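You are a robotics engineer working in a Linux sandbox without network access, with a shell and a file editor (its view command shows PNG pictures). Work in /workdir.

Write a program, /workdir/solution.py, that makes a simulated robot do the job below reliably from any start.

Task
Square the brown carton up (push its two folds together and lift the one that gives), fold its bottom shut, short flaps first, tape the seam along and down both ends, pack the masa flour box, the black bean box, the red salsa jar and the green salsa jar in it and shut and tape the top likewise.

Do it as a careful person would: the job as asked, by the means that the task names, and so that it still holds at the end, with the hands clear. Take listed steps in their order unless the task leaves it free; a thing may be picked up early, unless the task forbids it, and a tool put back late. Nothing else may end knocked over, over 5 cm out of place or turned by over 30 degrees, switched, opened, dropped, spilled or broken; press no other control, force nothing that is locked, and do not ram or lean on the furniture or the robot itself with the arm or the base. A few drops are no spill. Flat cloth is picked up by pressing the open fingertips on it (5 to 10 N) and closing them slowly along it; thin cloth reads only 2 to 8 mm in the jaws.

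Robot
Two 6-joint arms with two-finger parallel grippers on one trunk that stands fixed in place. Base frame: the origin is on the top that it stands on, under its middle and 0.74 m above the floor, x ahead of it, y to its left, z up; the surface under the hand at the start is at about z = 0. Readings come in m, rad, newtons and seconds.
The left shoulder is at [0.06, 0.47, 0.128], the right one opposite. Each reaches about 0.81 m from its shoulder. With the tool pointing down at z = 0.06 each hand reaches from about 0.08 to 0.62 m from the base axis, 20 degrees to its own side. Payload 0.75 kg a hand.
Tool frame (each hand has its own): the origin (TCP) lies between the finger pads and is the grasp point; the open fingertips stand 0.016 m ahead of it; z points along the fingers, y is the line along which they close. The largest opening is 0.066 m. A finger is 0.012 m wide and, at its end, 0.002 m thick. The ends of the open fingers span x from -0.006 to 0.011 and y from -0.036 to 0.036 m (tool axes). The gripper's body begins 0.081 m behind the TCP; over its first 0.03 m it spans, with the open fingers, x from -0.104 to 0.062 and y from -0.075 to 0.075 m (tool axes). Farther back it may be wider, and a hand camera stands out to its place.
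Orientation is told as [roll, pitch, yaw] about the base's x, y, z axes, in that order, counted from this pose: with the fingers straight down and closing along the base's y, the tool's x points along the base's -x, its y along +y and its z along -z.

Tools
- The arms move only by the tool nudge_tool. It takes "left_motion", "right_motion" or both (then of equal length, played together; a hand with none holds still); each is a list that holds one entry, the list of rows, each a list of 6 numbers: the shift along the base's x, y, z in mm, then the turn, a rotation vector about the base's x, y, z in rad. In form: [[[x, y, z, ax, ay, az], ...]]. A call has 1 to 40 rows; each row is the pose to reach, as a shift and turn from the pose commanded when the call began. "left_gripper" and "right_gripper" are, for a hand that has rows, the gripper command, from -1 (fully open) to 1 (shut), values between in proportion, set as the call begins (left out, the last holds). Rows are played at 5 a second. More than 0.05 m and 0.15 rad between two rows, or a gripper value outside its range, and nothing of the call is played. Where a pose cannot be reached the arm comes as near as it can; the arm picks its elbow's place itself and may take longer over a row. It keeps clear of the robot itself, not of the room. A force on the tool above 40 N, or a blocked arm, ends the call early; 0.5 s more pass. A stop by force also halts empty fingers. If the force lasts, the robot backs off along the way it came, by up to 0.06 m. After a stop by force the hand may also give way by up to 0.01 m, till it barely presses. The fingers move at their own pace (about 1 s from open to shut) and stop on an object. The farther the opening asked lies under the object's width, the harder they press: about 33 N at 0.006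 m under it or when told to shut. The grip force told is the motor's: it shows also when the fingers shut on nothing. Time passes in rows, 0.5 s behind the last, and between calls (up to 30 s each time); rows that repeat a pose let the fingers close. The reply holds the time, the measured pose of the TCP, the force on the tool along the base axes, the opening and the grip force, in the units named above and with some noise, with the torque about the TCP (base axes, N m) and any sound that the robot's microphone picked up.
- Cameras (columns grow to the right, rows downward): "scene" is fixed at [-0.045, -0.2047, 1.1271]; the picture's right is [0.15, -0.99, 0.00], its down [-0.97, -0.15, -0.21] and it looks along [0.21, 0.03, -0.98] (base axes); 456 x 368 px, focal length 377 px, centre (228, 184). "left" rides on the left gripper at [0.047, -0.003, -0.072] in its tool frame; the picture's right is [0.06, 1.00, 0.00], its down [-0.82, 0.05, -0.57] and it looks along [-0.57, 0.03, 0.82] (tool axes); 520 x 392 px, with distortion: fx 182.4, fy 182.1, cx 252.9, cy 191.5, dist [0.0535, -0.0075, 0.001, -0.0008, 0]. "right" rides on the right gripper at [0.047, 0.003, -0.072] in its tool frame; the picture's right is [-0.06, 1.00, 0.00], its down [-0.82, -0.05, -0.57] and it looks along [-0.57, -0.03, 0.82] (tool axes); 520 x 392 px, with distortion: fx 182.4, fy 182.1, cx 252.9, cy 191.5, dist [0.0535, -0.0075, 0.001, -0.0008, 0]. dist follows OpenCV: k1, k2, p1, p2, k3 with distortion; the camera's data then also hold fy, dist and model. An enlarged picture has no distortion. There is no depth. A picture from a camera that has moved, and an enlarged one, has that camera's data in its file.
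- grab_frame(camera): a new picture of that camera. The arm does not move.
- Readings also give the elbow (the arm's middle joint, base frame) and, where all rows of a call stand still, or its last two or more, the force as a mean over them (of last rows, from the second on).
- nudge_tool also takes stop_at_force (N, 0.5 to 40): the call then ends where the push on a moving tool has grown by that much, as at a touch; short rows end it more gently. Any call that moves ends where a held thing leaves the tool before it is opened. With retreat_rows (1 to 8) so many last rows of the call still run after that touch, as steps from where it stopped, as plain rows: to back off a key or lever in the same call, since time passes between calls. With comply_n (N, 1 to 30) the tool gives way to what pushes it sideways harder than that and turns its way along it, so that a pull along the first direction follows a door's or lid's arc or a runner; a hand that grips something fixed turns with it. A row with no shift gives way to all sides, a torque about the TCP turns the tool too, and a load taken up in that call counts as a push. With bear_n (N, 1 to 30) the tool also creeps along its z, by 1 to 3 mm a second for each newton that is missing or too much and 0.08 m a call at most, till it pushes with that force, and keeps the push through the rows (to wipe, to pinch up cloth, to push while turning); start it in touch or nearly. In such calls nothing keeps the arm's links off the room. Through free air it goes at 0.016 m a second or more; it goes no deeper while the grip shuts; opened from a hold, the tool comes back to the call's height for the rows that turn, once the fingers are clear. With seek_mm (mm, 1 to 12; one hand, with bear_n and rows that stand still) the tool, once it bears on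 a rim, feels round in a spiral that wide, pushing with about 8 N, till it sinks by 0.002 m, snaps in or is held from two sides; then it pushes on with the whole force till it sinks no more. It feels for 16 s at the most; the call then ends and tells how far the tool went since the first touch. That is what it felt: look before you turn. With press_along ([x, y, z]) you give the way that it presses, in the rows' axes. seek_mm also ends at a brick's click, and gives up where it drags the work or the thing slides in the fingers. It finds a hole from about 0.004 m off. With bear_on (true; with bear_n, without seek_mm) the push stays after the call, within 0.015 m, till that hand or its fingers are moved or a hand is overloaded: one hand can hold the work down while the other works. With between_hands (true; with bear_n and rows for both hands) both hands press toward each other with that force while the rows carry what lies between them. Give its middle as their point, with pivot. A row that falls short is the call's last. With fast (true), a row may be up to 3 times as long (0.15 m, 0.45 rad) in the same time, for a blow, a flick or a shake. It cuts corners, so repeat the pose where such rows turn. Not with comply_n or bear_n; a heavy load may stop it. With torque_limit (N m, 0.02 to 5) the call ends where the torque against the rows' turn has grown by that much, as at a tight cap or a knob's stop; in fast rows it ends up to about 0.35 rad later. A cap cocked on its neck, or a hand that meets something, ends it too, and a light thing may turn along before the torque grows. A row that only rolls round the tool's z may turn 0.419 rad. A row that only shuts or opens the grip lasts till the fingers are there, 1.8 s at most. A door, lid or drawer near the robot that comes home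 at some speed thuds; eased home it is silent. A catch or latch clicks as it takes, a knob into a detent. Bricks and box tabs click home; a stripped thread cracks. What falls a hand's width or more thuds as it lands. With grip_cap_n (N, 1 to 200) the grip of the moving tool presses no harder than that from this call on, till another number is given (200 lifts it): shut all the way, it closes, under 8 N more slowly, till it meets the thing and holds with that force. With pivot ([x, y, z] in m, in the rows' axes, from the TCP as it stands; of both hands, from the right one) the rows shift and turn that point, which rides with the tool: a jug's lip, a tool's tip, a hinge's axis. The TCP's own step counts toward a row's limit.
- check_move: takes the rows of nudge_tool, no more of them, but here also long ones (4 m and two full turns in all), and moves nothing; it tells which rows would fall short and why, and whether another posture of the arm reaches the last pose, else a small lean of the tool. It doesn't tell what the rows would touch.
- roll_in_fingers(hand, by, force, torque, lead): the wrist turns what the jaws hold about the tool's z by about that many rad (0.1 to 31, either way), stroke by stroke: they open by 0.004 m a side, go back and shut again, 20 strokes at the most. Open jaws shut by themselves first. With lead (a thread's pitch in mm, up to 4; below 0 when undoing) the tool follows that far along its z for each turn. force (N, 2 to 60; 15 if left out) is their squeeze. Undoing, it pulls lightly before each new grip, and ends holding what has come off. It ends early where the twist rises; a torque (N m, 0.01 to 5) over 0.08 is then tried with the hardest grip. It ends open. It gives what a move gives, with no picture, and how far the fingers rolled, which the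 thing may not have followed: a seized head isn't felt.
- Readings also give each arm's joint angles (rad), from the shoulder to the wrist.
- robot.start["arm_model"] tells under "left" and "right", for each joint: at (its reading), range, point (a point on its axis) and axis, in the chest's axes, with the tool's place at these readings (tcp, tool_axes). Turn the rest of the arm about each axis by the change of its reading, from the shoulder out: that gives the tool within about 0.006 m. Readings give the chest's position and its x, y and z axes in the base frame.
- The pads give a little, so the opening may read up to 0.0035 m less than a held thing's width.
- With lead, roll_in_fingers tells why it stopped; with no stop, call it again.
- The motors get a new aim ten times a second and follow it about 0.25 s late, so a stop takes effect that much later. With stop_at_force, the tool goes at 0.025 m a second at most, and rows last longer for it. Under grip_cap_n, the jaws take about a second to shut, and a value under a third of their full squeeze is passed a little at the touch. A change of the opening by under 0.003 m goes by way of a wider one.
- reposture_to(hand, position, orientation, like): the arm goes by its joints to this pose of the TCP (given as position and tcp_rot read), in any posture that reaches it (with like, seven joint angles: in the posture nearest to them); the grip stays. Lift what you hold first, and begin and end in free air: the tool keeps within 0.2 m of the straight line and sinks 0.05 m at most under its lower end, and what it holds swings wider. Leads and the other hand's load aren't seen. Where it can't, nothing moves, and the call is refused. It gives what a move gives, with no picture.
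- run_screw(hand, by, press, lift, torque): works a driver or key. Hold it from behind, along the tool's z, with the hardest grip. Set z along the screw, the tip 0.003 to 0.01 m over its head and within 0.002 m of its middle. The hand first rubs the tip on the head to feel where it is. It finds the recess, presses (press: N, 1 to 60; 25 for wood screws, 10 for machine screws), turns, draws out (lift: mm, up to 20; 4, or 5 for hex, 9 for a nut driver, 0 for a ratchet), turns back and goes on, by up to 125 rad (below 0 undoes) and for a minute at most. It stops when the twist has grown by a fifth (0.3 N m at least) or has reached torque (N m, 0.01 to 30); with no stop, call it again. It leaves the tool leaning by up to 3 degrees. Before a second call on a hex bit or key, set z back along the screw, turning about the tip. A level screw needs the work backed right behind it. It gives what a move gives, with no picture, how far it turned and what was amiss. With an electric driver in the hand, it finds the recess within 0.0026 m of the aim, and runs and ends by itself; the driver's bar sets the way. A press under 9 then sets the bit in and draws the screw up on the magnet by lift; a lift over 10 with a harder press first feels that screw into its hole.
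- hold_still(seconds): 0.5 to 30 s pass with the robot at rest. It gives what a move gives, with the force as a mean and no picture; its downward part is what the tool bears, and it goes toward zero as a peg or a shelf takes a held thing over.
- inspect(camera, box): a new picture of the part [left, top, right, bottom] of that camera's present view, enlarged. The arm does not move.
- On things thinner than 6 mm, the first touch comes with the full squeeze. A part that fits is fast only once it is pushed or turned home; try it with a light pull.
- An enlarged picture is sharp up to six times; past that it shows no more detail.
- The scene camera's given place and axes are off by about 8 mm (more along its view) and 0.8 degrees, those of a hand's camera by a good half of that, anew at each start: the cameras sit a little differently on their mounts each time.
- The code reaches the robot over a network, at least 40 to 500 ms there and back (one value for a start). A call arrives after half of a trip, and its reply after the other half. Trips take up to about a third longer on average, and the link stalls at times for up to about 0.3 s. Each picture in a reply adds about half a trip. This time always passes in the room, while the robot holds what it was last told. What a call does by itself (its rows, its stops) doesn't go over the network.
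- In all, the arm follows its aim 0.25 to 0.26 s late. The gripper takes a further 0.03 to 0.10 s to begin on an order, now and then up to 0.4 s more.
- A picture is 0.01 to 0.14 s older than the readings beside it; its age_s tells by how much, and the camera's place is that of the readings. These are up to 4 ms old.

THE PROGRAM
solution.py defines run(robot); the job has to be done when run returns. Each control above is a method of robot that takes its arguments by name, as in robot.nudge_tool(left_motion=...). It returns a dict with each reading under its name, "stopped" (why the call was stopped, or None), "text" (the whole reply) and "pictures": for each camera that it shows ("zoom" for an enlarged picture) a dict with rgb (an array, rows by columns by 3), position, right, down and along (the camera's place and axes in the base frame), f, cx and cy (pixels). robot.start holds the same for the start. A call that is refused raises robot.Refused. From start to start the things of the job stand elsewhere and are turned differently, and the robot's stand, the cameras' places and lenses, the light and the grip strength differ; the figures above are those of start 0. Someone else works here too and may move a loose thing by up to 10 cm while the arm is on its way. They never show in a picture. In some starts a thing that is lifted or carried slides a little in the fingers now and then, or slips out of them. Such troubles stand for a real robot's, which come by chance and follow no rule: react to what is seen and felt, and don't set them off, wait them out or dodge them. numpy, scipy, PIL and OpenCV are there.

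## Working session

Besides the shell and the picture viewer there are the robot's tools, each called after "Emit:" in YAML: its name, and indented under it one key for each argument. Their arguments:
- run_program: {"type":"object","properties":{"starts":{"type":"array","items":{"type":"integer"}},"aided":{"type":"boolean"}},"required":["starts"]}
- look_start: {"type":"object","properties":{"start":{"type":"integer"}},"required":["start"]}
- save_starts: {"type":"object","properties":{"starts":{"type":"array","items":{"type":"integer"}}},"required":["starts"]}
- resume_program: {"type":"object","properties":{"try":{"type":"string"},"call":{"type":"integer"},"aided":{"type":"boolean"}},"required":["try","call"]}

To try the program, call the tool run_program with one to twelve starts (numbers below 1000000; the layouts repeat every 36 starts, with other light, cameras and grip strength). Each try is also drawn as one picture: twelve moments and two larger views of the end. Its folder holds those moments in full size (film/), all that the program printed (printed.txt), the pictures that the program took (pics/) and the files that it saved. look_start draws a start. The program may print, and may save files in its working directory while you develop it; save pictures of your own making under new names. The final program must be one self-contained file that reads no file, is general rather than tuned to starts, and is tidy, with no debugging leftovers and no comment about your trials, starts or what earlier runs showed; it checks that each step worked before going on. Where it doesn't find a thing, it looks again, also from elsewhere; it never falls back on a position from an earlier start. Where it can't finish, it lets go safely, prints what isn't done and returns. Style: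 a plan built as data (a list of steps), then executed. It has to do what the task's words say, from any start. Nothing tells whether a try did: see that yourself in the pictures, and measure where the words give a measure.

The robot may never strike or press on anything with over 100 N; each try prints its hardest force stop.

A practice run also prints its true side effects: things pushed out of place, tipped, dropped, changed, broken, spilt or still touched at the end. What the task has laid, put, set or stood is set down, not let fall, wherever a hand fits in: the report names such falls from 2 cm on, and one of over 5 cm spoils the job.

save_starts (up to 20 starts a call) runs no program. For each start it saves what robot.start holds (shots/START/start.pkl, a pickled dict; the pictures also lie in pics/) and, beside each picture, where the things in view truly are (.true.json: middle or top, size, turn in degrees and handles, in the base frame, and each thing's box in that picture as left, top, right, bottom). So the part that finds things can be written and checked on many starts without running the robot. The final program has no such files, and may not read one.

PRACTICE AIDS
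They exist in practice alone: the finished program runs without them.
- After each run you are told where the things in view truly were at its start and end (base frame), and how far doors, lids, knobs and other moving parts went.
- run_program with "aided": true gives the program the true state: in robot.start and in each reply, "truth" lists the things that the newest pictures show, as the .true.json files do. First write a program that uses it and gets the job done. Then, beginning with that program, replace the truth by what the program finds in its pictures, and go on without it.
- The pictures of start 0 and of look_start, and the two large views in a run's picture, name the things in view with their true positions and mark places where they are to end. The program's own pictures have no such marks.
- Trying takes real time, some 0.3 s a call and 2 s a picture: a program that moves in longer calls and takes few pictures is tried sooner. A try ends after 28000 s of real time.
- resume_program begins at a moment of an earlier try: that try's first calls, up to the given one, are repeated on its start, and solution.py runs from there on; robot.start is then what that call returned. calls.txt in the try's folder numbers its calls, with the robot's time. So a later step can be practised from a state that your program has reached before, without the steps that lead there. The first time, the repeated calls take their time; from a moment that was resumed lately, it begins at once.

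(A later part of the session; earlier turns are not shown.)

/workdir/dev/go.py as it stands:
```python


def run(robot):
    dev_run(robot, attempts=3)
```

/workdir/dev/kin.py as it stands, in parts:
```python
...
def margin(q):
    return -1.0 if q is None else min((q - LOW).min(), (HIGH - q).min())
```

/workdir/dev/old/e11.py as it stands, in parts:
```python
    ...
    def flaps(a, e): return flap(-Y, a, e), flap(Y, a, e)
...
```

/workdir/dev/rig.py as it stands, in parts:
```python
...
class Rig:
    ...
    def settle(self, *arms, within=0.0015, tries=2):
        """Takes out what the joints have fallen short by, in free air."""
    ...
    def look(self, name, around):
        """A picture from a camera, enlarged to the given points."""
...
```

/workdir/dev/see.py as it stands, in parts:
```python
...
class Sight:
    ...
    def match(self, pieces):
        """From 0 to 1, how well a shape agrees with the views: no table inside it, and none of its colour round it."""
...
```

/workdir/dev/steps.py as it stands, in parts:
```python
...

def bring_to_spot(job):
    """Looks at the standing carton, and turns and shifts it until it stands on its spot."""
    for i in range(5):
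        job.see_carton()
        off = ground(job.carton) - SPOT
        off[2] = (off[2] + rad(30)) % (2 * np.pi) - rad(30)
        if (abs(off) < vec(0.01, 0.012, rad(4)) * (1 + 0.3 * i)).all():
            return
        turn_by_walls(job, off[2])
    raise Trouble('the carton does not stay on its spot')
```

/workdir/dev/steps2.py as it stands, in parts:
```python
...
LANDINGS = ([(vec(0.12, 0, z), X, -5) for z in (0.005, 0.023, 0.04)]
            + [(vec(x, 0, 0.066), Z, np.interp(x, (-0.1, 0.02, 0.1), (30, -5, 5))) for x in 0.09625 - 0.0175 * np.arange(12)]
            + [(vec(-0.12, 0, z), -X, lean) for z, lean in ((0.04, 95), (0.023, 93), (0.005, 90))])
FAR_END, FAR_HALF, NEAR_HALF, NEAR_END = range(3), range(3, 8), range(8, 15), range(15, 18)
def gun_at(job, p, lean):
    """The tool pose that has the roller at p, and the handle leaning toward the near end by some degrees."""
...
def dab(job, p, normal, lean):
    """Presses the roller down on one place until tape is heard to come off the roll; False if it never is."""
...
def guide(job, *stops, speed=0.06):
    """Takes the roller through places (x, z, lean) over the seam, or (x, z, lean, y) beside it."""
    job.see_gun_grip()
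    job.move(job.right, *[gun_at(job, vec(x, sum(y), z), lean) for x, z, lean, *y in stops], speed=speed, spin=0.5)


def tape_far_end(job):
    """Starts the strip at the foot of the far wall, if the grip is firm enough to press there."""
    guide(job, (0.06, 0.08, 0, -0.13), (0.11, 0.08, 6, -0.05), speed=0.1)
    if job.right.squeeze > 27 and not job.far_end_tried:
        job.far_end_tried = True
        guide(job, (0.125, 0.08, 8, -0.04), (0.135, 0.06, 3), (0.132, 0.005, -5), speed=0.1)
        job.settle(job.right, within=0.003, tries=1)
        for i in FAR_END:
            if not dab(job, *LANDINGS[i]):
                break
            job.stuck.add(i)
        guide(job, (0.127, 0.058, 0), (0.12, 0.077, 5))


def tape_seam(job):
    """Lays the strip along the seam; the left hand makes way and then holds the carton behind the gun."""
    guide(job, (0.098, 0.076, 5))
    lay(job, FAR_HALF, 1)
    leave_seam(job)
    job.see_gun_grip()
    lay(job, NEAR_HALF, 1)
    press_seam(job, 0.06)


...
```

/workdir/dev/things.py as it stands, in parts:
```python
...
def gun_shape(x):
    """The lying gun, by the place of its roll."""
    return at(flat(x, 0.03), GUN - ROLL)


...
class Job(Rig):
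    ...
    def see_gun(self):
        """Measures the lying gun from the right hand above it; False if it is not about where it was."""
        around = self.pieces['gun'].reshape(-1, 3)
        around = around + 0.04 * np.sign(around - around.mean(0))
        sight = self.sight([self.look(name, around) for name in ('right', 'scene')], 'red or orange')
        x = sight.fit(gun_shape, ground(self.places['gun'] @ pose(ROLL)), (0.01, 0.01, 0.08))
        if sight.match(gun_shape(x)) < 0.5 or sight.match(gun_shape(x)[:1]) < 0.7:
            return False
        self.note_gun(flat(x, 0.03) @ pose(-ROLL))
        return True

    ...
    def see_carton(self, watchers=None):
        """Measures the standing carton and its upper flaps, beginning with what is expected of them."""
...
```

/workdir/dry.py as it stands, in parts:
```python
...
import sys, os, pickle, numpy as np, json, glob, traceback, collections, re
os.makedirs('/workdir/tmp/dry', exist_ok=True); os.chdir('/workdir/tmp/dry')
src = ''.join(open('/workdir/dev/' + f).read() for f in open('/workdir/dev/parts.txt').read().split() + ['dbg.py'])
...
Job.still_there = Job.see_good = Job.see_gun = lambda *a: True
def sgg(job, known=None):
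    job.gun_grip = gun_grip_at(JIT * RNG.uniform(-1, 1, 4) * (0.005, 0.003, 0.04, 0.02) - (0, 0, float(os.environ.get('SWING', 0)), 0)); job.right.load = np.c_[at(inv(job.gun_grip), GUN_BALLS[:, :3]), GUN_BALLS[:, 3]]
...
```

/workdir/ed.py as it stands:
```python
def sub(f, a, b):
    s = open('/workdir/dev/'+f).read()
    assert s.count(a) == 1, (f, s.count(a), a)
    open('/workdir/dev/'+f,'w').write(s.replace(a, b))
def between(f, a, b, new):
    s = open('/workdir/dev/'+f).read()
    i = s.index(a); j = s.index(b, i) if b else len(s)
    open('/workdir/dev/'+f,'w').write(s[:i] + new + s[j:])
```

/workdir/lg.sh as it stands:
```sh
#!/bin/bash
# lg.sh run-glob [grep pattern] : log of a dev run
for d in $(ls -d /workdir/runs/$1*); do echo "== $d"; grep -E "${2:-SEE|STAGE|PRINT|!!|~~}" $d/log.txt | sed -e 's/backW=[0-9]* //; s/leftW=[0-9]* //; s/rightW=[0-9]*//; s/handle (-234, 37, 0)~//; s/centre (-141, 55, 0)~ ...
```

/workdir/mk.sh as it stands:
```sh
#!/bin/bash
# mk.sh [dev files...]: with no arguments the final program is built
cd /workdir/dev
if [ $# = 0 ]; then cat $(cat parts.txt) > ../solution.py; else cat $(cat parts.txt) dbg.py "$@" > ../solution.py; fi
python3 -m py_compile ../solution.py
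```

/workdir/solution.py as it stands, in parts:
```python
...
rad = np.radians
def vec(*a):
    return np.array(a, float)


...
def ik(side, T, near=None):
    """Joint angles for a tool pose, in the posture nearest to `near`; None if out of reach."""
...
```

```bash
cd /workdir && cat > tmp/p.py <<'E'
import sys; sys.path.insert(0,'/workdir')
from ed import *
sub('things.py', """        around = self.pieces['gun'].reshape(-1, 3)
        around = around + 0.04 * np.sign(around - around.mean(0))
        sight = self.sight([self.look(name, around) for name in ('right', 'scene')], 'red or orange')
""", """        around = self.pieces['gun'].reshape(-1, 3)
        sight = self.sight([self.look('right', around + 0.04 * np.sign(around - around.mean(0)))], 'red or orange')
""")
sub('things.py', "if sight.match(gun_shape(x)) < 0.5 or sight.match(gun_shape(x)[:1]) < 0.7:", "if min(sight.match(gun_shape(x)), sight.match(gun_shape(x)[:1])) < 0.65:")
sub('steps.py', "def bring_to_spot(job):", "def bring_to_spot(job, slack=1.0):")
sub('steps.py', "rad(4)) * (1 + 0.3 * i))", "rad(4)) * (slack + 0.3 * i))")
sub('steps2.py', """        return
    job.see_carton()
    if min(job.flaps['near']""", """        return
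    bring_to_spot(job, 1.25)
    if min(job.flaps['near']""")
between('steps2.py', "def tape_far_end(", "def tape_seam(", '''def tape_far_end(job):
    """Starts the strip at the foot of the far wall, if the arm reaches round it and the grip is firm enough to press there."""
    guide(job, (0.06, 0.08, 0, -0.13), (0.1, 0.08, 6, -0.05), speed=0.1)
    if job.right.squeeze < 27 or job.far_end_tried:
        return
    job.far_end_tried = True
    way = (0.125, 0.08, 8, -0.04), (0.135, 0.06, 3, 0), (0.132, 0.005, -5, 0), (0.127, 0.058, 0, 0), (0.12, 0.077, 5, 0)
    if all(margin(ik('right', gun_at(job, vec(x + 0.004, y, z), lean))) > 0.08 for x, z, lean, y in way):
        guide(job, *way[:3], speed=0.1)
        job.settle(job.right, within=0.003, tries=1)
        for i in FAR_END:
            if not dab(job, *LANDINGS[i]):
                break
            job.stuck.add(i)
        guide(job, *way[3:])


''')
E
python3 tmp/p.py; sed -i 's/def sgg(job, known=None)/def sgg(job)/' dry.py; (JIT=1.25 SQUEEZE=33 ./dry.py 0 1 2 3 4 5 6 7 8 > tmp/d1.txt 2>&1 &  JIT=1.25 SQUEEZE=22 SWING=0.1 ./dry.py 9 10 11 12 13 14 15 16 17 > tmp/d2.txt 2>&1; wait); cut -c1-700 tmp/d1.txt tmp/d2.txt
```

```text
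0 calls 399 time 1002 5:crease_short_flaps/move:r:JUMP=0.53
1 calls 423 time 1102 5:crease_short_flaps/move:r:JUMP=0.46
2 calls 437 time 1120 13:spread/move:r:pole=-2 19:guide/move:r:pole=2
3 calls 424 time 1095 12:turn_over/move:r:handle=0 13:spread/move:r:pole=-4
4 calls 428 time 1110 13:spread/move:r:pole=-1
5 calls 414 time 1058 13:spread/move:r:pole=4
6 calls 452 time 1146 
7 calls 440 time 1122 
8 calls 460 time 1182 13:spread/move:r:pole=-4
[0, 59, 71, 172, 261, 291, 319, 430, 543, 556, 563, 595, 656, 685, 724, 766, 812, 883, 981, 995, 1064, 1161, 1175]
9 calls 531 time 1393 9:travel_both/trav:r:handle=4 9:turn_by_walls/move:r:handle=2 13:spread/move:r:pole=1
10 calls 525 time 1390 5:crease_short_flaps/move:r:JUMP=0.54 13:spread/move:r:pole=-2 18:press_seam/trav:l:pole=3
11 calls 522 time 1372 
12 calls 502 time 1318 4:stand_up/move:r:handle=2 5:crease_short_flaps/move:r:JUMP=0.46
13 calls 517 time 1349 
14 calls 534 time 1405 13:spread/move:r:pole=2
15 calls 522 time 1377 4:stand_up/move:r:handle=4 13:spread/move:r:pole=1
16 calls 514 time 1343 5:crease_short_flaps/move:r:JUMP=0.47 13:spread/move:r:pole=3
17 calls 507 time 1324 4:stand_up/move:r:handle=-1 5:crease_short_flaps/move:r:JUMP=0.53
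[0, 60, 71, 171, 260, 289, 317, 427, 527, 540, 621, 688, 701, 775, 835, 862, 901, 942, 988, 1059, 1157, 1170, 1239, 1304, 1318]
```

```bash
cd /workdir && n=$(grep -n 'PRINT Could not square' runs/079_start17*/log.txt | cut -d: -f1); sed -n "$((n-16)),$((n+45))p" runs/079_start17*/log.txt | sed -e 's/dev_run\///; s/  */ /g; s/, /,/g' | grep -v -E 'anchor|grip' | cut -c1-190; for s in 6 9 12; do ./lg.sh 079_start$s 'find_tube|square_up/move R' 170; done
```

```text
[129 212s] slide_to_middle/move R [0.206,0.027,0.027] err [-3.9,2.9,8.9] F [-4.0,-11.4,8.0] gap 65.7
[130 213s] slide_to_middle/move R [0.206,0.027,0.078] err [0.2,0.2,0.7] F [0.9,1.7,-3.6] gap 66.0
[131 217s] slide_to_middle/travel R [0.22,-0.412,0.258] err [-0.1,-0.2,0.0] F [2.2,3.0,2.8] gap 66.0
[132 219s] carton_views/watch/travel L [0.153,0.211,0.304] err [-1.1,-1.5,0.4] F [-0.8,3.6,-5.4] gap 65.8
[133 222s] carton_views/watch/travel R [0.166,-0.124,0.306] err [0.2,1.0,0.8] F [-1.5,-6.0,-4.5] gap 66.0
[136 222s] SEE find_blank True [0.97] cpu 0.8 [0.209,0.044,-0.106] TRUE [0.209,0.044,-0.121]
[137 227s] square_up/travel_both/travel R [0.194,-0.13,0.071] err [-0.4,-0.4,-0.4] F [-0.4,0.2,2.5] gap 66.0
[138 230s] square_up/travel_both/travel L [0.234,0.245,0.057] err [0.3,-0.0,-0.2] F [0.6,-1.9,3.2] gap 11.6
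[139 231s] square_up/move_both L [0.234,0.245,0.026] err [0.0,-0.1,0.7] F [1.3,-0.6,3.9] gap 11.6 R [0.194,-0.13,0.039] err [-0.0,-0.5,-0.3] F [-1.1,1.3,3.0] gap 66.0
[140 232s] square_up/move_both L [0.233,0.247,0.015] err [0.8,0.1,4.1] F [-2.1,5.9,17.5] gap 10.5 R [0.193,-0.133,0.03] err [1.3,1.0,7.1] F [-2.6,-9.8,24.3] gap 65.1
[141 234s] square_up/move_both L [0.234,0.239,0.018] err [1.1,-0.4,0.5] F [-3.8,4.3,4.0] gap 11.6 R [0.194,-0.124,0.039] err [-0.8,0.2,0.3] F [-2.6,-5.0,1.7] gap 65.5
[142 235s] square_up/settle L [0.233,0.239,0.017] err [-0.3,-0.5,0.1] F [0.4,-1.7,3.0] gap 11.6 R [0.195,-0.123,0.039] err [0.6,1.5,0.4] F [-1.3,-3.3,3.0] gap 65.5
[143 236s] square_up/settle R [0.195,-0.125,0.04] err [0.4,-0.3,1.1] F [2.0,-0.3,-5.4] gap 65.5
[144 236s] square_up/settle L [0.232,0.241,0.017] err [-1.0,1.2,-0.6] F [1.8,-3.1,-5.0] gap 11.6 R [0.194,-0.126,0.038] err [-1.2,-1.5,-0.9] F [1.0,0.4,2.0] gap 65.5
[145 238s] square_up/move_both L [0.234,0.228,0.016] err [1.7,2.7,-1.2] F [-5.6,8.6,3.3] gap 11.7 R [0.197,-0.115,0.035] err [1.1,-5.6,-3.5] F [-1.3,-9.3,1.2] gap 66.0
[146 241s] square_up/move R [0.211,-0.097,0.113] err [-1.7,-138.0,-32.7] F [1.1,3.1,1.5] gap 66.0 !! ['stopped in row 16 (right hand): the force on the tool passed its limit at 40 N (the rea
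[146 241s] PRINT Could not square the carton up: a move ended early (stopped in row 16 (right hand): the force on the tool passed its limit at 40 N (the readings are from after the stop); th
[151 246s] back_off/let_go/move R [0.209,-0.114,0.17] err [-0.3,0.0,0.5] F [-0.4,0.6,-4.0] gap 65.7
[153 253s] ~~ back_off/let_go/move left {'table': -12}
[154 255s] back_off/let_go/move L [0.244,0.26,0.065] err [0.7,-1.2,0.8] F [-0.5,-1.7,-5.8] gap 66.3
[155 257s] back_off/rest/travel R [0.219,-0.412,0.258] err [-0.6,-0.1,0.8] F [1.6,2.3,3.3] gap 65.7
[156 260s] back_off/rest/travel L [0.254,0.35,0.27] err [0.3,-0.8,0.0] F [0.3,0.2,-5.5] gap 66.3
[157 262s] carton_views/watch/travel L [0.152,0.21,0.303] err [-0.6,-1.8,-0.7] F [-1.5,3.8,-6.1] gap 66.3
[158 265s] carton_views/watch/travel R [0.164,-0.126,0.306] err [-0.7,0.7,0.7] F [-0.8,-5.7,-3.6] gap 65.7
[161 265s] SEE find_blank True [0.97] cpu 0.6 [0.22,0.047,-0.1] TRUE [0.218,0.047,-0.101]
[162 269s] square_up/travel_both/travel R [0.205,-0.127,0.07] err [-0.9,-0.8,-1.3] F [-1.0,0.9,1.7] gap 65.7
[163 272s] square_up/travel_both/travel L [0.243,0.248,0.057] err [-0.6,-0.2,0.1] F [0.4,-1.9,3.6] gap 12.6
[164 274s] square_up/move_both L [0.243,0.249,0.025] err [-0.5,0.7,-0.3] F [1.2,-0.7,3.2] gap 12.6 R [0.205,-0.127,0.039] err [-0.6,-1.0,-0.7] F [-0.3,2.1,3.1] gap 65.7
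[165 275s] square_up/move_both L [0.241,0.25,0.015] err [0.6,-0.5,4.4] F [-2.8,7.7,17.9] gap 11.0 R [0.204,-0.13,0.03] err [1.6,1.2,7.1] F [-1.0,-7.5,21.0] gap 65.1
[166 276s] square_up/move_both L [0.243,0.243,0.018] err [0.2,0.4,-0.1] F [-4.7,2.7,3.0] gap 12.6 R [0.207,-0.121,0.039] err [0.9,-0.1,0.4] F [-2.3,-6.3,0.9] gap 65.5
[167 277s] square_up/settle R [0.207,-0.121,0.039] err [1.2,0.3,0.7] F [-1.6,-5.5,1.1] gap 65.5
[168 278s] square_up/settle R [0.205,-0.122,0.037] err [-1.2,-1.2,-1.2] F [1.4,0.5,2.6] gap 65.5
[169 279s] square_up/settle R [0.206,-0.121,0.039] err [-0.1,0.2,0.3] F [-3.6,-3.8,-0.2] gap 65.5
[170 280s] square_up/move_both L [0.243,0.233,0.016] err [1.7,3.6,-1.4] F [-6.1,10.1,4.6] gap 13.1 R [0.208,-0.11,0.038] err [0.0,-3.8,-0.7] F [-3.7,-11.5,3.1] gap 66.2
[171 287s] square_up/move R [0.231,0.046,0.183] err [7.8,1.8,36.8] F [-3.1,-18.6,19.8] gap 65.0
[174 287s] SEE find_tube True [0.97] cpu 0.6 [ 0.231 0.112 -0.125 1.703] backW=81 leftW=99 rightW=99
[175 290s] square_up/move L [0.253,0.347,0.033] err [-0.2,-1.6,0.2] F [-0.4,-1.8,-5.1] gap 12.3
[176 292s] square_up/move R [0.231,0.099,0.141] err [3.4,3.9,20.8] F [-3.0,-11.1,10.6] gap 65.1
[177 295s] square_up/move R [0.209,-0.083,0.18] err [-0.7,1.0,1.5] F [2.9,6.8,1.2] gap 65.3
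[177 295s] STAGE 4 stand the carton on its top cpu 26 squeeze 0.1
[178 298s] carton_views/watch/travel R [0.182,-0.083,0.316] err [0.9,-0.3,1.6] F [1.2,1.8,-3.5] gap 65.3
[179 302s] carton_views/watch/travel L [0.16,0.243,0.313] err [-0.2,0.9,0.6] F [0.9,0.0,-5.2] gap 66.1
[182 302s] SEE find_tube True [0.98] cpu 0.7 [ 0.22 0.066 -0.098 1.366] backW=101 leftW=79 rightW=79
[183 307s] stand_up/travel_both/travel R [0.227,-0.269,0.124] err [-1.6,0.7,1.6] F [-2.1,-4.0,-2.3] gap 65.3
[185 310s] stand_up/travel_both/travel R [0.203,-0.111,0.135] err [0.1,0.3,-0.1] F [-2.2,-3.1,3.1] gap 65.3
[186 318s] stand_up/travel_both/travel L [0.235,0.212,0.135] err [-0.3,0.3,-0.2] F [2.5,0.3,2.7] gap 66.1
[187 318s] stand_up/move_both L [0.232,0.197,0.116] err [-1.3,0.7,0.6] F [-3.8,2.5,3.6] gap 66.1 R [0.205,-0.096,0.116] err [0.1,-0.5,0.6] F [-1.7,-3.6,3.6] gap 65.3
[188 319s] stand_up/settle L [0.234,0.197,0.115] err [0.6,0.2,-0.3] F [-4.1,2.5,3.8] gap 66.1
[189 321s] stand_up/move_both L [0.231,0.175,0.116] err [4.4,5.5,-0.3] F [-5.2,20.2,8.0] gap 65.7 R [0.208,-0.075,0.118] err [3.3,-5.7,0.2] F [-5.2,-22.8,7.2] gap 65.3
[190 325s] stand_up/move_both L [0.289,0.131,0.169] err [10.1,7.0,-1.9] F [-4.9,10.7,1.3] gap 66.1 R [0.245,-0.114,0.171] err [2.8,-3.8,-1.8] F [-1.7,-5.8,3.8] gap 65.3
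[190 325s] ~~ stand_up/move_both right {'handle': -2}
[191 328s] stand_up/move_both L [0.294,0.167,0.126] err [0.0,-1.0,0.5] F [4.4,-3.4,-4.7] gap 66.1 R [0.237,-0.151,0.127] err [-1.1,0.4,0.7] F [2.0,4.4,-5.7] gap 65.3
[191 328s] STAGE 5 crease the short bottom flaps cpu 28 squeeze 0.0
[192 330s] carton_views/watch/travel R [0.338,-0.204,0.214] err [0.4,-0.1,1.3] F [2.2,-0.9,-3.5] gap 65.3
== /workdir/runs/079_start6
[213 422s] square_up/move R [0.226,0.059,0.186] err [6.9,0.2,37.5] F [-5.9,-20.6,20.3] gap 66.0
[216 422s] SEE find_tube True [0.98] cpu 0.9 [ 0.227 0.125 -0.07 1.73 ] 
[218 430s] square_up/move R [0.223,0.114,0.144] err [1.3,3.4,22.0] F [-3.2,-13.0,10.6] gap 65.6
[219 434s] square_up/move R [0.211,-0.067,0.181] err [-1.2,1.8,-0.4] F [3.0,7.8,1.6] gap 66.0
[224 441s] SEE find_tube True [0.99] cpu 0.7 [ 0.216 0.073 -0.064 1.191] 
== /workdir/runs/079_start9
[147 293s] square_up/move R [0.228,0.058,0.184] err [8.6,0.2,37.2] F [-4.7,-20.2,18.6] gap 66.1
[150 293s] SEE find_tube True [0.97] cpu 0.6 [ 0.23 0.12 -0.143 1.744] 
[152 300s] square_up/move R [0.229,0.112,0.142] err [3.1,2.4,21.5] F [-3.9,-12.4,8.4] gap 66.0
[153 304s] square_up/move R [0.206,-0.069,0.183] err [1.6,0.0,3.5] F [2.7,7.8,2.7] gap 66.2
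[158 312s] SEE find_tube True [0.97] cpu 0.7 [ 0.218 0.073 -0.128 1.38 ] 
== /workdir/runs/079_start12
[146 248s] square_up/move R [0.228,0.059,0.185] err [9.0,1.8,37.1] F [-2.2,-15.6,19.0] gap 65.5
[149 248s] SEE find_tube True [0.97] cpu 0.8 [ 0.221 0.122 -0.008 1.699] 
[269 444s] square_up/move R [0.23,0.071,0.153] err [2.4,-3.6,5.8] F [-4.0,-17.7,4.2] gap 66.2
[272 444s] SEE find_tube True [0.96] cpu 0.7 [ 0.245 0.136 -0.264 1.789] 
[274 449s] square_up/move R [0.241,0.124,0.126] err [2.1,-0.5,4.6] F [-2.9,-10.3,1.6] gap 66.2
[275 452s] square_up/move R [0.197,-0.051,0.181] err [-1.0,-0.4,0.5] F [1.8,8.1,1.1] gap 66.2
[280 460s] SEE find_tube True [0.98] cpu 0.6 [ 0.249 0.159 -0.251 1.109] 
```

```bash
cd /workdir
./mk.sh go.py
```

```text
(no output)
```

Emit:
run_program:
  starts: [9,12,1,2]
  aided: true

```text
start 9: the program ran to its end; ended at 1244 s after 580 calls; force stops 1, the hardest at 40 N; side effects: none; picture: runs/080_start9/film.png
truly, at the start (base frame, m): brown carton middle [0.085, -0.29, 0.002], turned -105.0 degrees; masa flour box middle [0.312, -0.094, 0.038], turned 106.0 degrees; brown carton inside top [0.042, -0.279, 0.079], turned -105.0 degrees; black bean box middle [0.226, -0.063, 0.033], turned 106.0 degrees; red salsa jar middle [0.272, 0.205, 0.036], turned -78.0 degrees; green salsa jar middle [0.127, 0.03, 0.036], turned -82.0 degrees; red tape gun middle [0.293, -0.318, 0.029], turned -87.0 degrees; brown carton back top flap middle [0.133, -0.458, 0.011], turned to 0.0 degrees (shut 90.0, open 0.0); carton leaflet middle [0.525, -0.193, 0.133], turned -99.0 degrees; brown carton front top flap middle [0.171, -0.313, 0.002], turned to 0.0 degrees (shut 90.0, open 0.0); brown carton left top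 flap middle [0.175, -0.283, 0.008], turned to 0.0 degrees (shut 90.0, open 0.0); brown carton back wall middle [0.047, -0.435, 0.011], turned to 178.0 degrees (shut 90.0, open 0.0)
truly, at the end (base frame, m): brown carton middle [0.257, -0.058, 0.052], turned -158.0 degrees; masa flour box middle [0.196, -0.024, 0.045], turned -158.0 degrees; brown carton inside top [0.229, 0.013, 0.008], turned -158.0 degrees; black bean box middle [0.29, 0.014, 0.04], turned -159.0 degrees; red salsa jar middle [0.179, 0.032, 0.043], turned -94.0 degrees; red tape gun middle [0.292, -0.324, 0.029], turned -87.0 degrees; brown carton back top flap middle [0.197, 0.108, 0.133], turned to -38.0 degrees (shut 90.0, open 0.0); brown carton left top flap middle [0.341, 0.057, 0.136], turned to -17.5 degrees (shut 90.0, open 0.0); brown carton back wall middle [0.205, 0.087, 0.052], turned to 88.0 degrees (shut 90.0, open 0.0); brown carton front top flap middle [0.266, -0.082, 0.131], turned to -41.9 degrees (shut 90.0, open 0.0); brown carton left wall middle [0.33, 0.053, 0.052], turned to 92.0 degrees (shut 90.0, open 0.0); brown carton back bottom flap middle [0.219, 0.051, 0.002], turned to 90.0 degrees (shut 90.0, open 0.0); brown carton left bottom flap middle [0.294, 0.041, 0.006], turned to 89.8 degrees (shut 90.0, open 0.0); carton leaflet middle [0.525, -0.193, 0.133], turned -99.0 degrees; brown carton right top flap middle [0.121, -0.029, 0.136], turned to -16.5 degrees (shut 90.0, open 0.0)
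truly, parts that move: brown carton back top flap turns from 90 (shut) to 0 (open) degrees: 0 at the start, -77.6 to 5.6 on the way, -38 at the end; brown carton front top flap turns from 90 (shut) to 0 (open) degrees: 0 at the start, -84.5 to 4.2 on the way, -41.9 at the end; brown carton left top flap turns from 90 (shut) to 0 (open) degrees: 0 at the start, -40 to 0.3 on the way, -17.5 at the end; brown carton back wall turns from 90 (shut) to 0 (open) degrees: 178 at the start, 45 to 178 on the way, 88 at the end; brown carton left wall turns from 90 (shut) to 0 (open) degrees: 2 at the start, 2 to 135 on the way, 92 at the end; brown carton back bottom flap turns from 90 (shut) to 0 (open) degrees: 0 at the start, -0.9 to 90.5 on the way, 90 at the end; brown carton front bottom flap turns from 90 (shut) to 0 (open) degrees: 0 at the start, -3.3 to 90.3 on the way, 90.2 at the end; brown carton left bottom flap turns from 90 (shut) to 0 (open) degrees: 0 at the start, 0 to 98.3 on the way, 89.8 at the end
Could not square the carton up: a move ended early (stopped in row 15 (right hand): the force on the tool passed its limit at 40 N (the readings are from after the stop); the commanded pose is now the measured one).
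Could not pack the red salsa jar: the red salsa jar does not stand in the carton.
Could not pack the red salsa jar: one of the goods could not be found.
Could not pack the red salsa jar: one of the goods could not be found.
Not done: pack the red salsa jar 580

start 12: the program ran to its end; ended at 1340 s after 707 calls; force stops 0; side effects: none; picture: runs/080_start12/film.png
truly, at the start (base frame, m): masa flour box middle [0.329, 0.057, 0.038], turned -37.0 degrees; brown carton inside top [0.04, -0.238, 0.079], turned -96.0 degrees; black bean box middle [0.274, -0.071, 0.033], turned -43.0 degrees; red salsa jar middle [0.225, 0.136, 0.036], turned -159.0 degrees; green salsa jar middle [0.134, -0.01, 0.036], turned 113.0 degrees; red tape gun middle [0.286, -0.384, 0.029], turned -83.0 degrees; carton leaflet middle [0.502, -0.249, 0.133], turned -96.0 degrees; brown carton back top flap middle [0.156, -0.402, 0.011], turned to 0.0 degrees (shut 90.0, open 0.0); brown carton front top flap middle [0.173, -0.253, 0.002], turned to 0.0 degrees (shut 90.0, open 0.0); brown carton back wall middle [0.068, -0.392, 0.011], turned to 178.0 degrees (shut 90.0, open 0.0); brown carton left top flap middle [0.172, -0.222, 0.008], turned to 0.0 degrees (shut 90.0, open 0.0); brown carton left wall middle [0.088, -0.213, 0.008], turned to 2.0 degrees (shut 90.0, open 0.0)
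truly, at the end (base frame, m): red tape gun middle [0.29, -0.399, 0.029], turned -83.0 degrees; brown carton front top flap middle [0.226, 0.052, 0.103], turned to 90.1 degrees (shut 90.0, open 0.0); carton leaflet middle [0.502, -0.249, 0.133], turned -96.0 degrees; brown carton left top flap middle [0.175, -0.008, 0.099], turned to 90.0 degrees (shut 90.0, open 0.0); brown carton back top flap middle [0.253, -0.021, 0.103], turned to 90.3 degrees (shut 90.0, open 0.0); brown carton back wall middle [0.266, -0.056, 0.052], turned to 90.1 degrees (shut 90.0, open 0.0)
truly, parts that move: brown carton back top flap turns from 90 (shut) to 0 (open) degrees: 0 at the start, -80.8 to 90.3 on the way, 90.3 at the end; brown carton front top flap turns from 90 (shut) to 0 (open) degrees: 0 at the start, -85.4 to 90.4 on the way, 90.1 at the end; brown carton back wall turns from 90 (shut) to 0 (open) degrees: 178 at the start, 45 to 178 on the way, 90.1 at the end; brown carton left top flap turns from 90 (shut) to 0 (open) degrees: 0 at the start, -41.7 to 104.3 on the way, 90 at the end; brown carton left wall turns from 90 (shut) to 0 (open) degrees: 2 at the start, 2 to 135 on the way, 89.9 at the end; brown carton back bottom flap turns from 90 (shut) to 0 (open) degrees: 0 at the start, 0 to 90.3 on the way, 90 at the end; brown carton front bottom flap turns from 90 (shut) to 0 (open) degrees: 0 at the start, -1.5 to 90.3 on the way, 90 at the end; brown carton left bottom flap turns from 90 (shut) to 0 (open) degrees: 0 at the start, 0 to 99.3 on the way, 89.7 at the end
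Could not tape the top: the right arm cannot reach [0.389 0.116 0.265].
ok 707 1339.7

start 1: the program ran to its end; ended at 1256 s after 678 calls; force stops 1, the hardest at 40 N; side effects: none; picture: runs/080_start1/film.png
truly, at the start (base frame, m): masa flour box middle [0.305, 0.028, 0.038], turned 100.0 degrees; brown carton inside top [0.049, -0.234, 0.079], turned -90.0 degrees; black bean box middle [0.22, -0.069, 0.033], turned -131.0 degrees; red salsa jar middle [0.389, -0.048, 0.036], turned -157.0 degrees; green salsa jar middle [0.091, -0.072, 0.036], turned 159.0 degrees; red tape gun middle [0.324, -0.428, 0.029], turned -88.0 degrees; brown carton back top flap middle [0.184, -0.382, 0.011], turned to 0.0 degrees (shut 90.0, open 0.0); carton leaflet middle [0.599, -0.258, 0.133], turned -105.0 degrees; brown carton back wall middle [0.095, -0.383, 0.011], turned to 178.0 degrees (shut 90.0, open 0.0); brown carton front top flap middle [0.183, -0.233, 0.002], turned to 0.0 degrees (shut 90.0, open 0.0); brown carton left top flap middle [0.179, -0.202, 0.008], turned to 0.0 degrees (shut 90.0, open 0.0)
truly, at the end (base frame, m): brown carton middle [0.21, 0.083, 0.052], turned 21.0 degrees; red tape gun middle [0.325, -0.428, 0.029], turned -87.0 degrees; brown carton front top flap middle [0.224, 0.047, 0.103], turned to 90.1 degrees (shut 90.0, open 0.0); brown carton right top flap middle [0.302, 0.036, 0.099], turned to 90.0 degrees (shut 90.0, open 0.0); brown carton back top flap middle [0.253, -0.025, 0.103], turned to 90.3 degrees (shut 90.0, open 0.0); brown carton left top flap middle [0.174, -0.014, 0.099], turned to 90.0 degrees (shut 90.0, open 0.0); brown carton back wall middle [0.267, -0.06, 0.052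], turned to 90.2 degrees (shut 90.0, open 0.0); carton leaflet middle [0.599, -0.258, 0.133], turned -105.0 degrees; brown carton left wall middle [0.139, -0.028, 0.052], turned to 89.8 degrees (shut 90.0, open 0.0)
truly, parts that move: brown carton back top flap turns from 90 (shut) to 0 (open) degrees: 0 at the start, -81.4 to 90.3 on the way, 90.3 at the end; brown carton back wall turns from 90 (shut) to 0 (open) degrees: 178 at the start, 45 to 178 on the way, 90.2 at the end; brown carton front top flap turns from 90 (shut) to 0 (open) degrees: 0 at the start, -82.8 to 91 on the way, 90.1 at the end; brown carton left top flap turns from 90 (shut) to 0 (open) degrees: 0 at the start, -37.7 to 104.3 on the way, 90 at the end; brown carton back bottom flap turns from 90 (shut) to 0 (open) degrees: 0 at the start, -0.2 to 90.8 on the way, 90 at the end; brown carton left wall turns from 90 (shut) to 0 (open) degrees: 2 at the start, 2 to 135 on the way, 89.8 at the end; brown carton front bottom flap turns from 90 (shut) to 0 (open) degrees: 0 at the start, -2.5 to 90.3 on the way, 90 at the end; brown carton left bottom flap turns from 90 (shut) to 0 (open) degrees: 0 at the start, 0 to 99 on the way, 89.7 at the end
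Could not square the carton up: a move ended early (stopped in row 14 (right hand): the force on the tool passed its limit at 40 N (the readings are from after the stop); the commanded pose is now the measured one).
ok 678 1256.1

start 2: the program ran to its end; ended at 1046 s after 568 calls; force stops 0; side effects: none; picture: runs/080_start2/film.png
truly, at the start (base frame, m): masa flour box middle [0.356, -0.048, 0.038], turned 67.0 degrees; black bean box middle [0.381, -0.15, 0.033], turned -172.0 degrees; red salsa jar middle [0.148, 0.049, 0.036], turned -126.0 degrees; green salsa jar middle [0.227, -0.07, 0.036], turned -19.0 degrees; carton leaflet middle [0.531, -0.3, 0.133], turned -90.0 degrees; red tape gun middle [0.315, -0.444, 0.029], turned -86.0 degrees; brown carton back top flap middle [0.186, -0.395, 0.011], turned to 0.0 degrees (shut 90.0, open 0.0); brown carton front top flap middle [0.186, -0.245, 0.002], turned to 0.0 degrees (shut 90.0, open 0.0); brown carton left top flap middle [0.182, -0.215, 0.008], turned to 0.0 degrees (shut 90.0, open 0.0); brown carton back wall middle [0.097, -0.395, 0.011], turned to 178.0 degrees (shut 90.0, open 0.0); brown carton left wall middle [0.097, -0.215, 0.008], turned to 2.0 degrees (shut 90.0, open 0.0); brown carton back bottom flap middle [0.008, -0.395, 0.011], turned to 0.0 degrees (shut 90.0, open 0.0); brown carton left bottom flap middle [0.012, -0.215, 0.008], turned to 0.0 degrees (shut 90.0, open 0.0); brown carton front bottom flap middle [0.008, -0.245, 0.002], turned to 0.0 degrees (shut 90.0, open 0.0)
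truly, at the end (base frame, m): brown carton middle [0.253, -0.062, 0.052], turned -161.0 degrees; masa flour box middle [0.188, -0.026, 0.045], turned -160.0 degrees; black bean box middle [0.284, 0.01, 0.04], turned 20.0 degrees; red salsa jar middle [0.176, 0.034, 0.043], turned -121.0 degrees; green salsa jar middle [0.433, 0.546, 0.036], turned 66.0 degrees; red tape gun middle [0.313, -0.444, 0.029], turned -87.0 degrees; brown carton back top flap middle [0.194, 0.107, 0.132], turned to -40.5 degrees (shut 90.0, open 0.0); brown carton left top flap middle [0.339, 0.05, 0.136], turned to -16.8 degrees (shut 90.0, open 0.0); brown carton back wall middle [0.202, 0.084, 0.052], turned to 90.2 degrees (shut 90.0, open 0.0); brown carton front top flap middle [0.261, -0.085, 0.132], turned to -40.7 degrees (shut 90.0, open 0.0); carton leaflet middle [0.531, -0.3, 0.133], turned -90.0 degrees; brown carton left wall middle [0.328, 0.046, 0.052], turned to 89.8 degrees (shut 90.0, open 0.0); brown carton back bottom flap middle [0.215, 0.047, 0.002], turned to 90.1 degrees (shut 90.0, open 0.0); brown carton left bottom flap middle [0.292, 0.034, 0.006], turned to 89.9 degrees (shut 90.0, open 0.0); brown carton right top flap middle [0.116, -0.028, 0.136], turned to -16.8 degrees (shut 90.0, open 0.0)
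truly, parts that move: brown carton back top flap turns from 90 (shut) to 0 (open) degrees: 0 at the start, -83.3 to 5.8 on the way, -40.5 at the end; brown carton front top flap turns from 90 (shut) to 0 (open) degrees: 0 at the start, -83.6 to 5.5 on the way, -40.7 at the end; brown carton left top flap turns from 90 (shut) to 0 (open) degrees: 0 at the start, -39.4 to 0 on the way, -16.8 at the end; brown carton back wall turns from 90 (shut) to 0 (open) degrees: 178 at the start, 45 to 178 on the way, 90.2 at the end; brown carton left wall turns from 90 (shut) to 0 (open) degrees: 2 at the start, 2 to 135 on the way, 89.8 at the end; brown carton back bottom flap turns from 90 (shut) to 0 (open) degrees: 0 at the start, -0.5 to 91.3 on the way, 90.1 at the end; brown carton left bottom flap turns from 90 (shut) to 0 (open) degrees: 0 at the start, 0 to 110 on the way, 89.9 at the end; brown carton front bottom flap turns from 90 (shut) to 0 (open) degrees: 0 at the start, -3.6 to 90.3 on the way, 90.2 at the end
Could not open the top: the long flaps do not stay open.
Could not pack the red salsa jar: the red salsa jar does not stand in the carton.
Could not pack the red salsa jar: one of the goods could not be found.
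Could not pack the red salsa jar: one of the goods could not be found.
Not done: pack the red salsa jar 568
```

```bash
cd /workdir; for s in 9 2; do ./lg.sh 080_start$s 'see_packed|PRINT|find_goods' 260 | tail -12; done; ./lg.sh 080_start2 'see_carton|STAGE 1[2-4]' 220 | tail -9
```

```text
[539 1168s] SEE find_goods False [0.96,0.77] cpu 0.3 masa [0.422,0.348,2.817] err [226.4,371.8] -40.6; black [0.439,0.446,3.094] err [149.5,431.8] -23.7; red s [0.402,0.643,1.58] err [223.5,610.8] 0.0; green [0.433,0.546,1.881] err [-4.4,-1.0] 0.0
[542 1175s] SEE find_goods False [0.62,0.63,0.96,0.77] cpu 0.6 masa [0.422,0.348,2.817] err [226.4,371.8] -40.6; black [0.439,0.446,3.094] err [149.5,431.8] -23.7; red s [0.402,0.643,1.58] err [223.5,610.8] 0.0; green [0.433,0.546,1.881] err [-4.4,-1.0] 0.0
[545 1180s] SEE find_goods False [0.62,0.63,0.96,0.62] cpu 0.7 masa [0.422,0.348,2.817] err [226.4,371.8] -40.6; black [0.439,0.446,3.094] err [149.5,431.8] -23.7; red s [0.402,0.643,1.58] err [223.5,610.8] 0.0; green [0.433,0.546,1.881] err [-4.4,-1.0] 0.0
[545 1180s] PRINT Could not pack the red salsa jar: one of the goods could not be found.
[557 1200s] SEE find_goods False [1.0,0.24] cpu 0.1 masa [0.422,0.348,2.817] err [226.4,371.8] -40.6; black [0.439,0.446,3.094] err [149.5,431.8] -23.7; red s [0.402,0.643,1.58] err [223.5,610.8] 0.0; green [0.433,0.546,1.881] err [-4.4,-1.0] 0.0
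[560 1206s] SEE find_goods False [1.0,0.84,0.48] cpu 0.3 masa [0.422,0.348,2.817] err [226.4,371.8] -40.6; black [0.439,0.446,3.094] err [149.5,431.8] -23.7; red s [0.402,0.643,1.58] err [223.5,610.8] 0.0; green [0.433,0.546,1.881] err [-4.4,-1.0] 0.0
[563 1212s] SEE find_goods False [1.0,0.82] cpu 0.3 masa [0.422,0.348,2.817] err [226.4,371.8] -40.6; black [0.439,0.446,3.094] err [149.5,431.8] -23.7; red s [0.402,0.643,1.58] err [223.5,610.8] 0.0; green [0.433,0.546,1.881] err [-4.4,-1.0] 0.0
[566 1218s] SEE find_goods False [1.0,0.82] cpu 0.3 masa [0.422,0.348,2.817] err [226.4,371.8] -40.6; black [0.439,0.446,3.094] err [149.5,431.8] -23.7; red s [0.402,0.643,1.58] err [223.5,610.8] 0.0; green [0.433,0.546,1.881] err [-4.4,-1.0] 0.0
[569 1225s] SEE find_goods False [0.73,0.73,1.0,0.74] cpu 0.6 masa [0.422,0.348,2.817] err [226.4,371.8] -40.6; black [0.439,0.446,3.094] err [149.5,431.8] -23.7; red s [0.402,0.643,1.58] err [223.5,610.8] 0.0; green [0.433,0.546,1.881] err [-4.4,-1.0] 0.0
[572 1231s] SEE find_goods False [0.73,0.73,1.0,0.61] cpu 0.7 masa [0.422,0.348,2.817] err [226.4,371.8] -40.6; black [0.439,0.446,3.094] err [149.5,431.8] -23.7; red s [0.402,0.643,1.58] err [223.5,610.8] 0.0; green [0.433,0.546,1.881] err [-4.4,-1.0] 0.0
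[572 1231s] PRINT Could not pack the red salsa jar: one of the goods could not be found.
[580 1244s] PRINT Not done: pack the red salsa jar 580
[527 985s] SEE find_goods False [0.99,0.53] cpu 0.3 masa [0.439,0.449,3.084] err [250.5,474.8] -23.3; black [0.419,0.352,2.818] err [135.1,342.2] -38.5; red s [0.401,0.642,1.774] err [225.5,607.9] 0.0; green [0.43,0.547,1.627] err [-2.5,1.3] 0.0
[530 991s] SEE find_goods False [0.8,0.99] cpu 0.4 masa [0.439,0.449,3.084] err [250.5,474.8] -23.3; black [0.419,0.352,2.818] err [135.1,342.2] -38.5; red s [0.401,0.642,1.774] err [225.5,607.9] 0.0; green [0.43,0.547,1.627] err [-2.5,1.3] 0.0
[533 995s] SEE find_goods False [0.8,0.99] cpu 0.4 masa [0.439,0.449,3.084] err [250.5,474.8] -23.3; black [0.419,0.352,2.818] err [135.1,342.2] -38.5; red s [0.401,0.642,1.774] err [225.5,607.9] 0.0; green [0.43,0.547,1.627] err [-2.5,1.3] 0.0
[533 995s] PRINT Could not pack the red salsa jar: one of the goods could not be found.
[545 1010s] SEE find_goods False [0.99] cpu 0.1 masa [0.439,0.449,3.084] err [250.5,474.8] -23.3; black [0.419,0.352,2.818] err [135.1,342.2] -38.5; red s [0.401,0.642,1.774] err [225.5,607.9] 0.0; green [0.43,0.547,1.627] err [-2.5,1.3] 0.0
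[548 1015s] SEE find_goods False [0.99,0.99] cpu 0.2 masa [0.439,0.449,3.084] err [250.5,474.8] -23.3; black [0.419,0.352,2.818] err [135.1,342.2] -38.5; red s [0.401,0.642,1.774] err [225.5,607.9] 0.0; green [0.43,0.547,1.627] err [-2.5,1.3] 0.0
[551 1020s] SEE find_goods False [0.99,0.48] cpu 0.2 masa [0.439,0.449,3.084] err [250.5,474.8] -23.3; black [0.419,0.352,2.818] err [135.1,342.2] -38.5; red s [0.401,0.642,1.774] err [225.5,607.9] 0.0; green [0.43,0.547,1.627] err [-2.5,1.3] 0.0
[554 1026s] SEE find_goods False [0.99,0.48] cpu 0.3 masa [0.439,0.449,3.084] err [250.5,474.8] -23.3; black [0.419,0.352,2.818] err [135.1,342.2] -38.5; red s [0.401,0.642,1.774] err [225.5,607.9] 0.0; green [0.43,0.547,1.627] err [-2.5,1.3] 0.0
[557 1031s] SEE find_goods False [0.79,0.99] cpu 0.3 masa [0.439,0.449,3.084] err [250.5,474.8] -23.3; black [0.419,0.352,2.818] err [135.1,342.2] -38.5; red s [0.401,0.642,1.774] err [225.5,607.9] 0.0; green [0.43,0.547,1.627] err [-2.5,1.3] 0.0
[560 1035s] SEE find_goods False [0.79,0.99] cpu 0.3 masa [0.439,0.449,3.084] err [250.5,474.8] -23.3; black [0.419,0.352,2.818] err [135.1,342.2] -38.5; red s [0.401,0.642,1.774] err [225.5,607.9] 0.0; green [0.43,0.547,1.627] err [-2.5,1.3] 0.0
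[560 1035s] PRINT Could not pack the red salsa jar: one of the goods could not be found.
[568 1046s] PRINT Not done: pack the red salsa jar 568
[389 732s] SEE see_carton None [0.98] cpu 1.5 [231.3,11.5] 22.0 flaps [91,92,93,86] TRUE [231.0,10.5,127.0,21.8] backB=90 frontB=90 leftB=90 rightB=90 
[396 746s] STAGE 12 turn the carton over cpu 52 squeeze 0.1
[401 752s] SEE see_carton None [0.98] cpu 2.5 [231.1,10.5] 23.0 flaps [91,91,93,93] TRUE [231.0,10.5,127.0,21.8] backB=90 frontB=90 leftB=90 rightB=90 
[411 785s] STAGE 13 open the top cpu 55 squeeze 0.1
[420 802s] SEE see_carton None [0.99] cpu 1.5 [227.4,12.0] 20.8 flaps [1,3,4,2] TRUE [227.5,11.5,52.0,20.5] backB=90 frontB=90 leftB=90 rightB=90 
[441 848s] SEE see_carton None [0.94] cpu 1.2 [226.6,12.8] 21.0 flaps [-18,-17,-44,-18] TRUE [227.0,11.0,52.0,19.1] backB=90 backT=-40 frontB=90 frontT=-41 leftT=-17 rightB=90 rightT=-17 
[454 866s] SEE see_carton None [0.92] cpu 1.9 [227.9,10.7] 19.8 flaps [-18,-16,-41,-42] TRUE [227.0,11.0,52.0,19.1] backB=90 backT=-40 frontB=90 frontT=-41 leftT=-17 rightB=90 rightT=-17 
[459 870s] SEE see_carton None [0.93] cpu 1.0 [227.3,11.0] 19.4 flaps [-18,-16,-40,-41] TRUE [227.0,11.0,52.0,19.1] backB=90 backT=-40 frontB=90 frontT=-41 leftT=-17 rightB=90 rightT=-17 
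[459 870s] STAGE 14 pack the masa flour box cpu 61 squeeze 0.1
```

```bash
cd /workdir && for s in 12 1; do ./lg.sh 080_start$s 'FELT' 200 | awk '{printf "%s%s:%s ", ($4==p?"":"\n"$4" "), $5, $6; p=$4}'; echo; done; ./lg.sh 080_start12 'see_gun_grip' 200 | cut -d' ' -f1,6,9- | awk 'NR%4==0'
```

```text
: 
(np.float64(1.0),np.float64(0.0),np.float64(0.0)) 5.0:-9.0 7.0:-13.9 7.0:-13.5 7.0:-13.1 
(np.float64(0.0),np.float64(0.0),np.float64(1.0)) 7.0:6.4 7.0:6.5 7.0:6.3 7.0:6.2 7.0:5.5 7.0:6.3 7.0:5.9 7.0:5.5 7.0:5.0 7.0:4.3 7.0:3.5 7.0:2.3 
(np.float64(-1.0),np.float64(-0.0),np.float64(-0.0)) 5.0:6.2 5.0:7.5 5.0:7.9 
(np.float64(0.0),np.float64(0.0),np.float64(1.0)) 7.0:0.5 7.0:-0.6 
(np.float64(-1.0),np.float64(-0.0),np.float64(-0.0)) 5.0:2.8 5.0:4.3 5.0:5.3 
(np.float64(1.0),np.float64(0.0),np.float64(0.0)) 5.0:-8.2 7.0:-13.3 7.0:-14.0 5.0:-8.9 7.0:-11.8 5.0:-8.3 
(np.float64(0.0),np.float64(0.0),np.float64(1.0)) 7.0:0.9 7.0:0.9 7.0:0.7 7.0:0.6 7.0:0.7 7.0:1.2 7.0:0.3 7.0:-0.0 7.0:-0.4 7.0:-0.9 7.0:-1.7 7.0:-2.2 
(np.float64(-1.0),np.float64(-0.0),np.float64(-0.0)) 5.0:4.7 5.0:4.5 5.0:4.3 
(np.float64(0.0),np.float64(0.0),np.float64(1.0)) 7.0:9.2 7.0:8.2 
(np.float64(-1.0),np.float64(-0.0),np.float64(-0.0)) 5.0:10.5 
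: 
(np.float64(0.0),np.float64(0.0),np.float64(1.0)) 7.0:-1.5 7.0:-1.5 7.0:-1.6 7.0:-1.9 7.0:-1.7 7.0:-1.8 7.0:-2.0 7.0:-2.1 7.0:-2.4 7.0:-2.4 7.0:-2.6 7.0:-3.3 
(np.float64(-1.0),np.float64(-0.0),np.float64(-0.0)) 5.0:3.1 5.0:3.5 5.0:3.3 
(np.float64(0.0),np.float64(0.0),np.float64(1.0)) 7.0:-1.1 7.0:2.5 
(np.float64(-1.0),np.float64(-0.0),np.float64(-0.0)) 5.0:6.1 5.0:8.1 7.0:5.2 7.0:3.5 5.0:7.1 
(np.float64(0.0),np.float64(0.0),np.float64(1.0)) 7.0:-1.7 7.0:-1.6 7.0:-1.6 7.0:-1.3 7.0:-2.0 7.0:-1.6 7.0:-1.9 7.0:-2.0 7.0:-2.0 7.0:-2.4 7.0:-3.1 7.0:-3.8 
(np.float64(-1.0),np.float64(-0.0),np.float64(-0.0)) 5.0:4.2 5.0:3.9 5.0:4.0 
(np.float64(0.0),np.float64(0.0),np.float64(1.0)) 7.0:-1.4 7.0:-1.7 
(np.float64(-1.0),np.float64(-0.0),np.float64(-0.0)) 5.0:5.9 5.0:5.5 5.0:5.5 
 : 
(np.float64(1.0),np.float64(0.0),np.float64(0.0)) 5.0:-9.0 7.0:-13.9 7.0:-13.5 7.0:-13.1 
(np.float64(0.0),np.float64(0.0),np.float64(1.0)) 7.0:6.4 7.0:6.5 7.0:6.3 7.0:6.2 7.0:5.5 7.0:6.3 7.0:5.9 7.0:5.5 7.0:5.0 7.0:4.3 7.0:3.5 7.0:2.3 
(np.float64(-1.0),np.float64(-0.0),np.float64(-0.0)) 5.0:6.2 5.0:7.5 5.0:7.9 
(np.float64(0.0),np.float64(0.0),np.float64(1.0)) 7.0:0.5 7.0:-0.6 
(np.float64(-1.0),np.float64(-0.0),np.float64(-0.0)) 5.0:2.8 5.0:4.3 5.0:5.3 
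(np.float64(1.0),np.float64(0.0),np.float64(0.0)) 5.0:-8.2 7.0:-13.3 7.0:-14.0 5.0:-8.9 7.0:-11.8 5.0:-8.3 
(np.float64(0.0),np.float64(0.0),np.float64(1.0)) 7.0:0.9 7.0:0.9 7.0:0.7 7.0:0.6 7.0:0.7 7.0:1.2 7.0:0.3 7.0:-0.0 7.0:-0.4 7.0:-0.9 7.0:-1.7 7.0:-2.2 
(np.float64(-1.0),np.float64(-0.0),np.float64(-0.0)) 5.0:4.7 5.0:4.5 5.0:4.3 
(np.float64(0.0),np.float64(0.0),np.float64(1.0)) 7.0:9.2 7.0:8.2 
(np.float64(-1.0),np.float64(-0.0),np.float64(-0.0)) 5.0:10.5 
[217 [0.98] grip [-175.0,37.0,-7.1] alpha 82.8 twist 0.1 TRUE [-228.7,38.6,3.4] [-134.7,55.9,0.5]
[230 [0.98] grip [-175.0,37.0,-6.8] alpha 84.7 twist -0.7 TRUE [-226.8,38.6,4.7] [-132.4,55.2,2.3]
[265 [0.95] grip [-175.0,37.0,-6.6] alpha 90.5 twist 0.6 TRUE [-227.0,38.1,0.7] [-133.6,55.3,-0.3]
[336 [0.98] grip [-175.0,37.0,-5.5] alpha 91.2 twist -0.2 TRUE [-230.1,36.3,-1.9] [-136.1,53.1,-3.4]
[355 [0.96] grip [-175.0,37.0,-5.0] alpha 90.8 twist 0.9 TRUE [-232.9,37.0,2.1] [-139.0,54.7,0.1]
[518 [0.98] grip [-175.0,37.0,-5.9] alpha 87.6 twist 0.0 TRUE [-231.5,38.4,2.0] [-137.4,55.6,1.2]
[536 [0.98] grip [-175.0,37.0,-5.5] alpha 78.6 twist -0.3 TRUE [-224.9,39.4,3.4] [-131.8,56.6,1.7]
[572 [0.97] grip [-175.0,37.0,-5.8] alpha 87.1 twist 0.1 TRUE [-230.4,39.0,2.7] [-137.4,55.7,0.9]
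[615 [0.95] grip [-175.0,37.0,-5.1] alpha 91.5 twist 1.0 TRUE [-232.2,37.5,1.1] [-138.9,54.4,-0.2]
[684 [0.95] grip [-175.0,37.0,-7.6] alpha 83.8 twist 0.1 TRUE [-220.9,38.1,0.9] [-127.3,55.8,-0.8]
```

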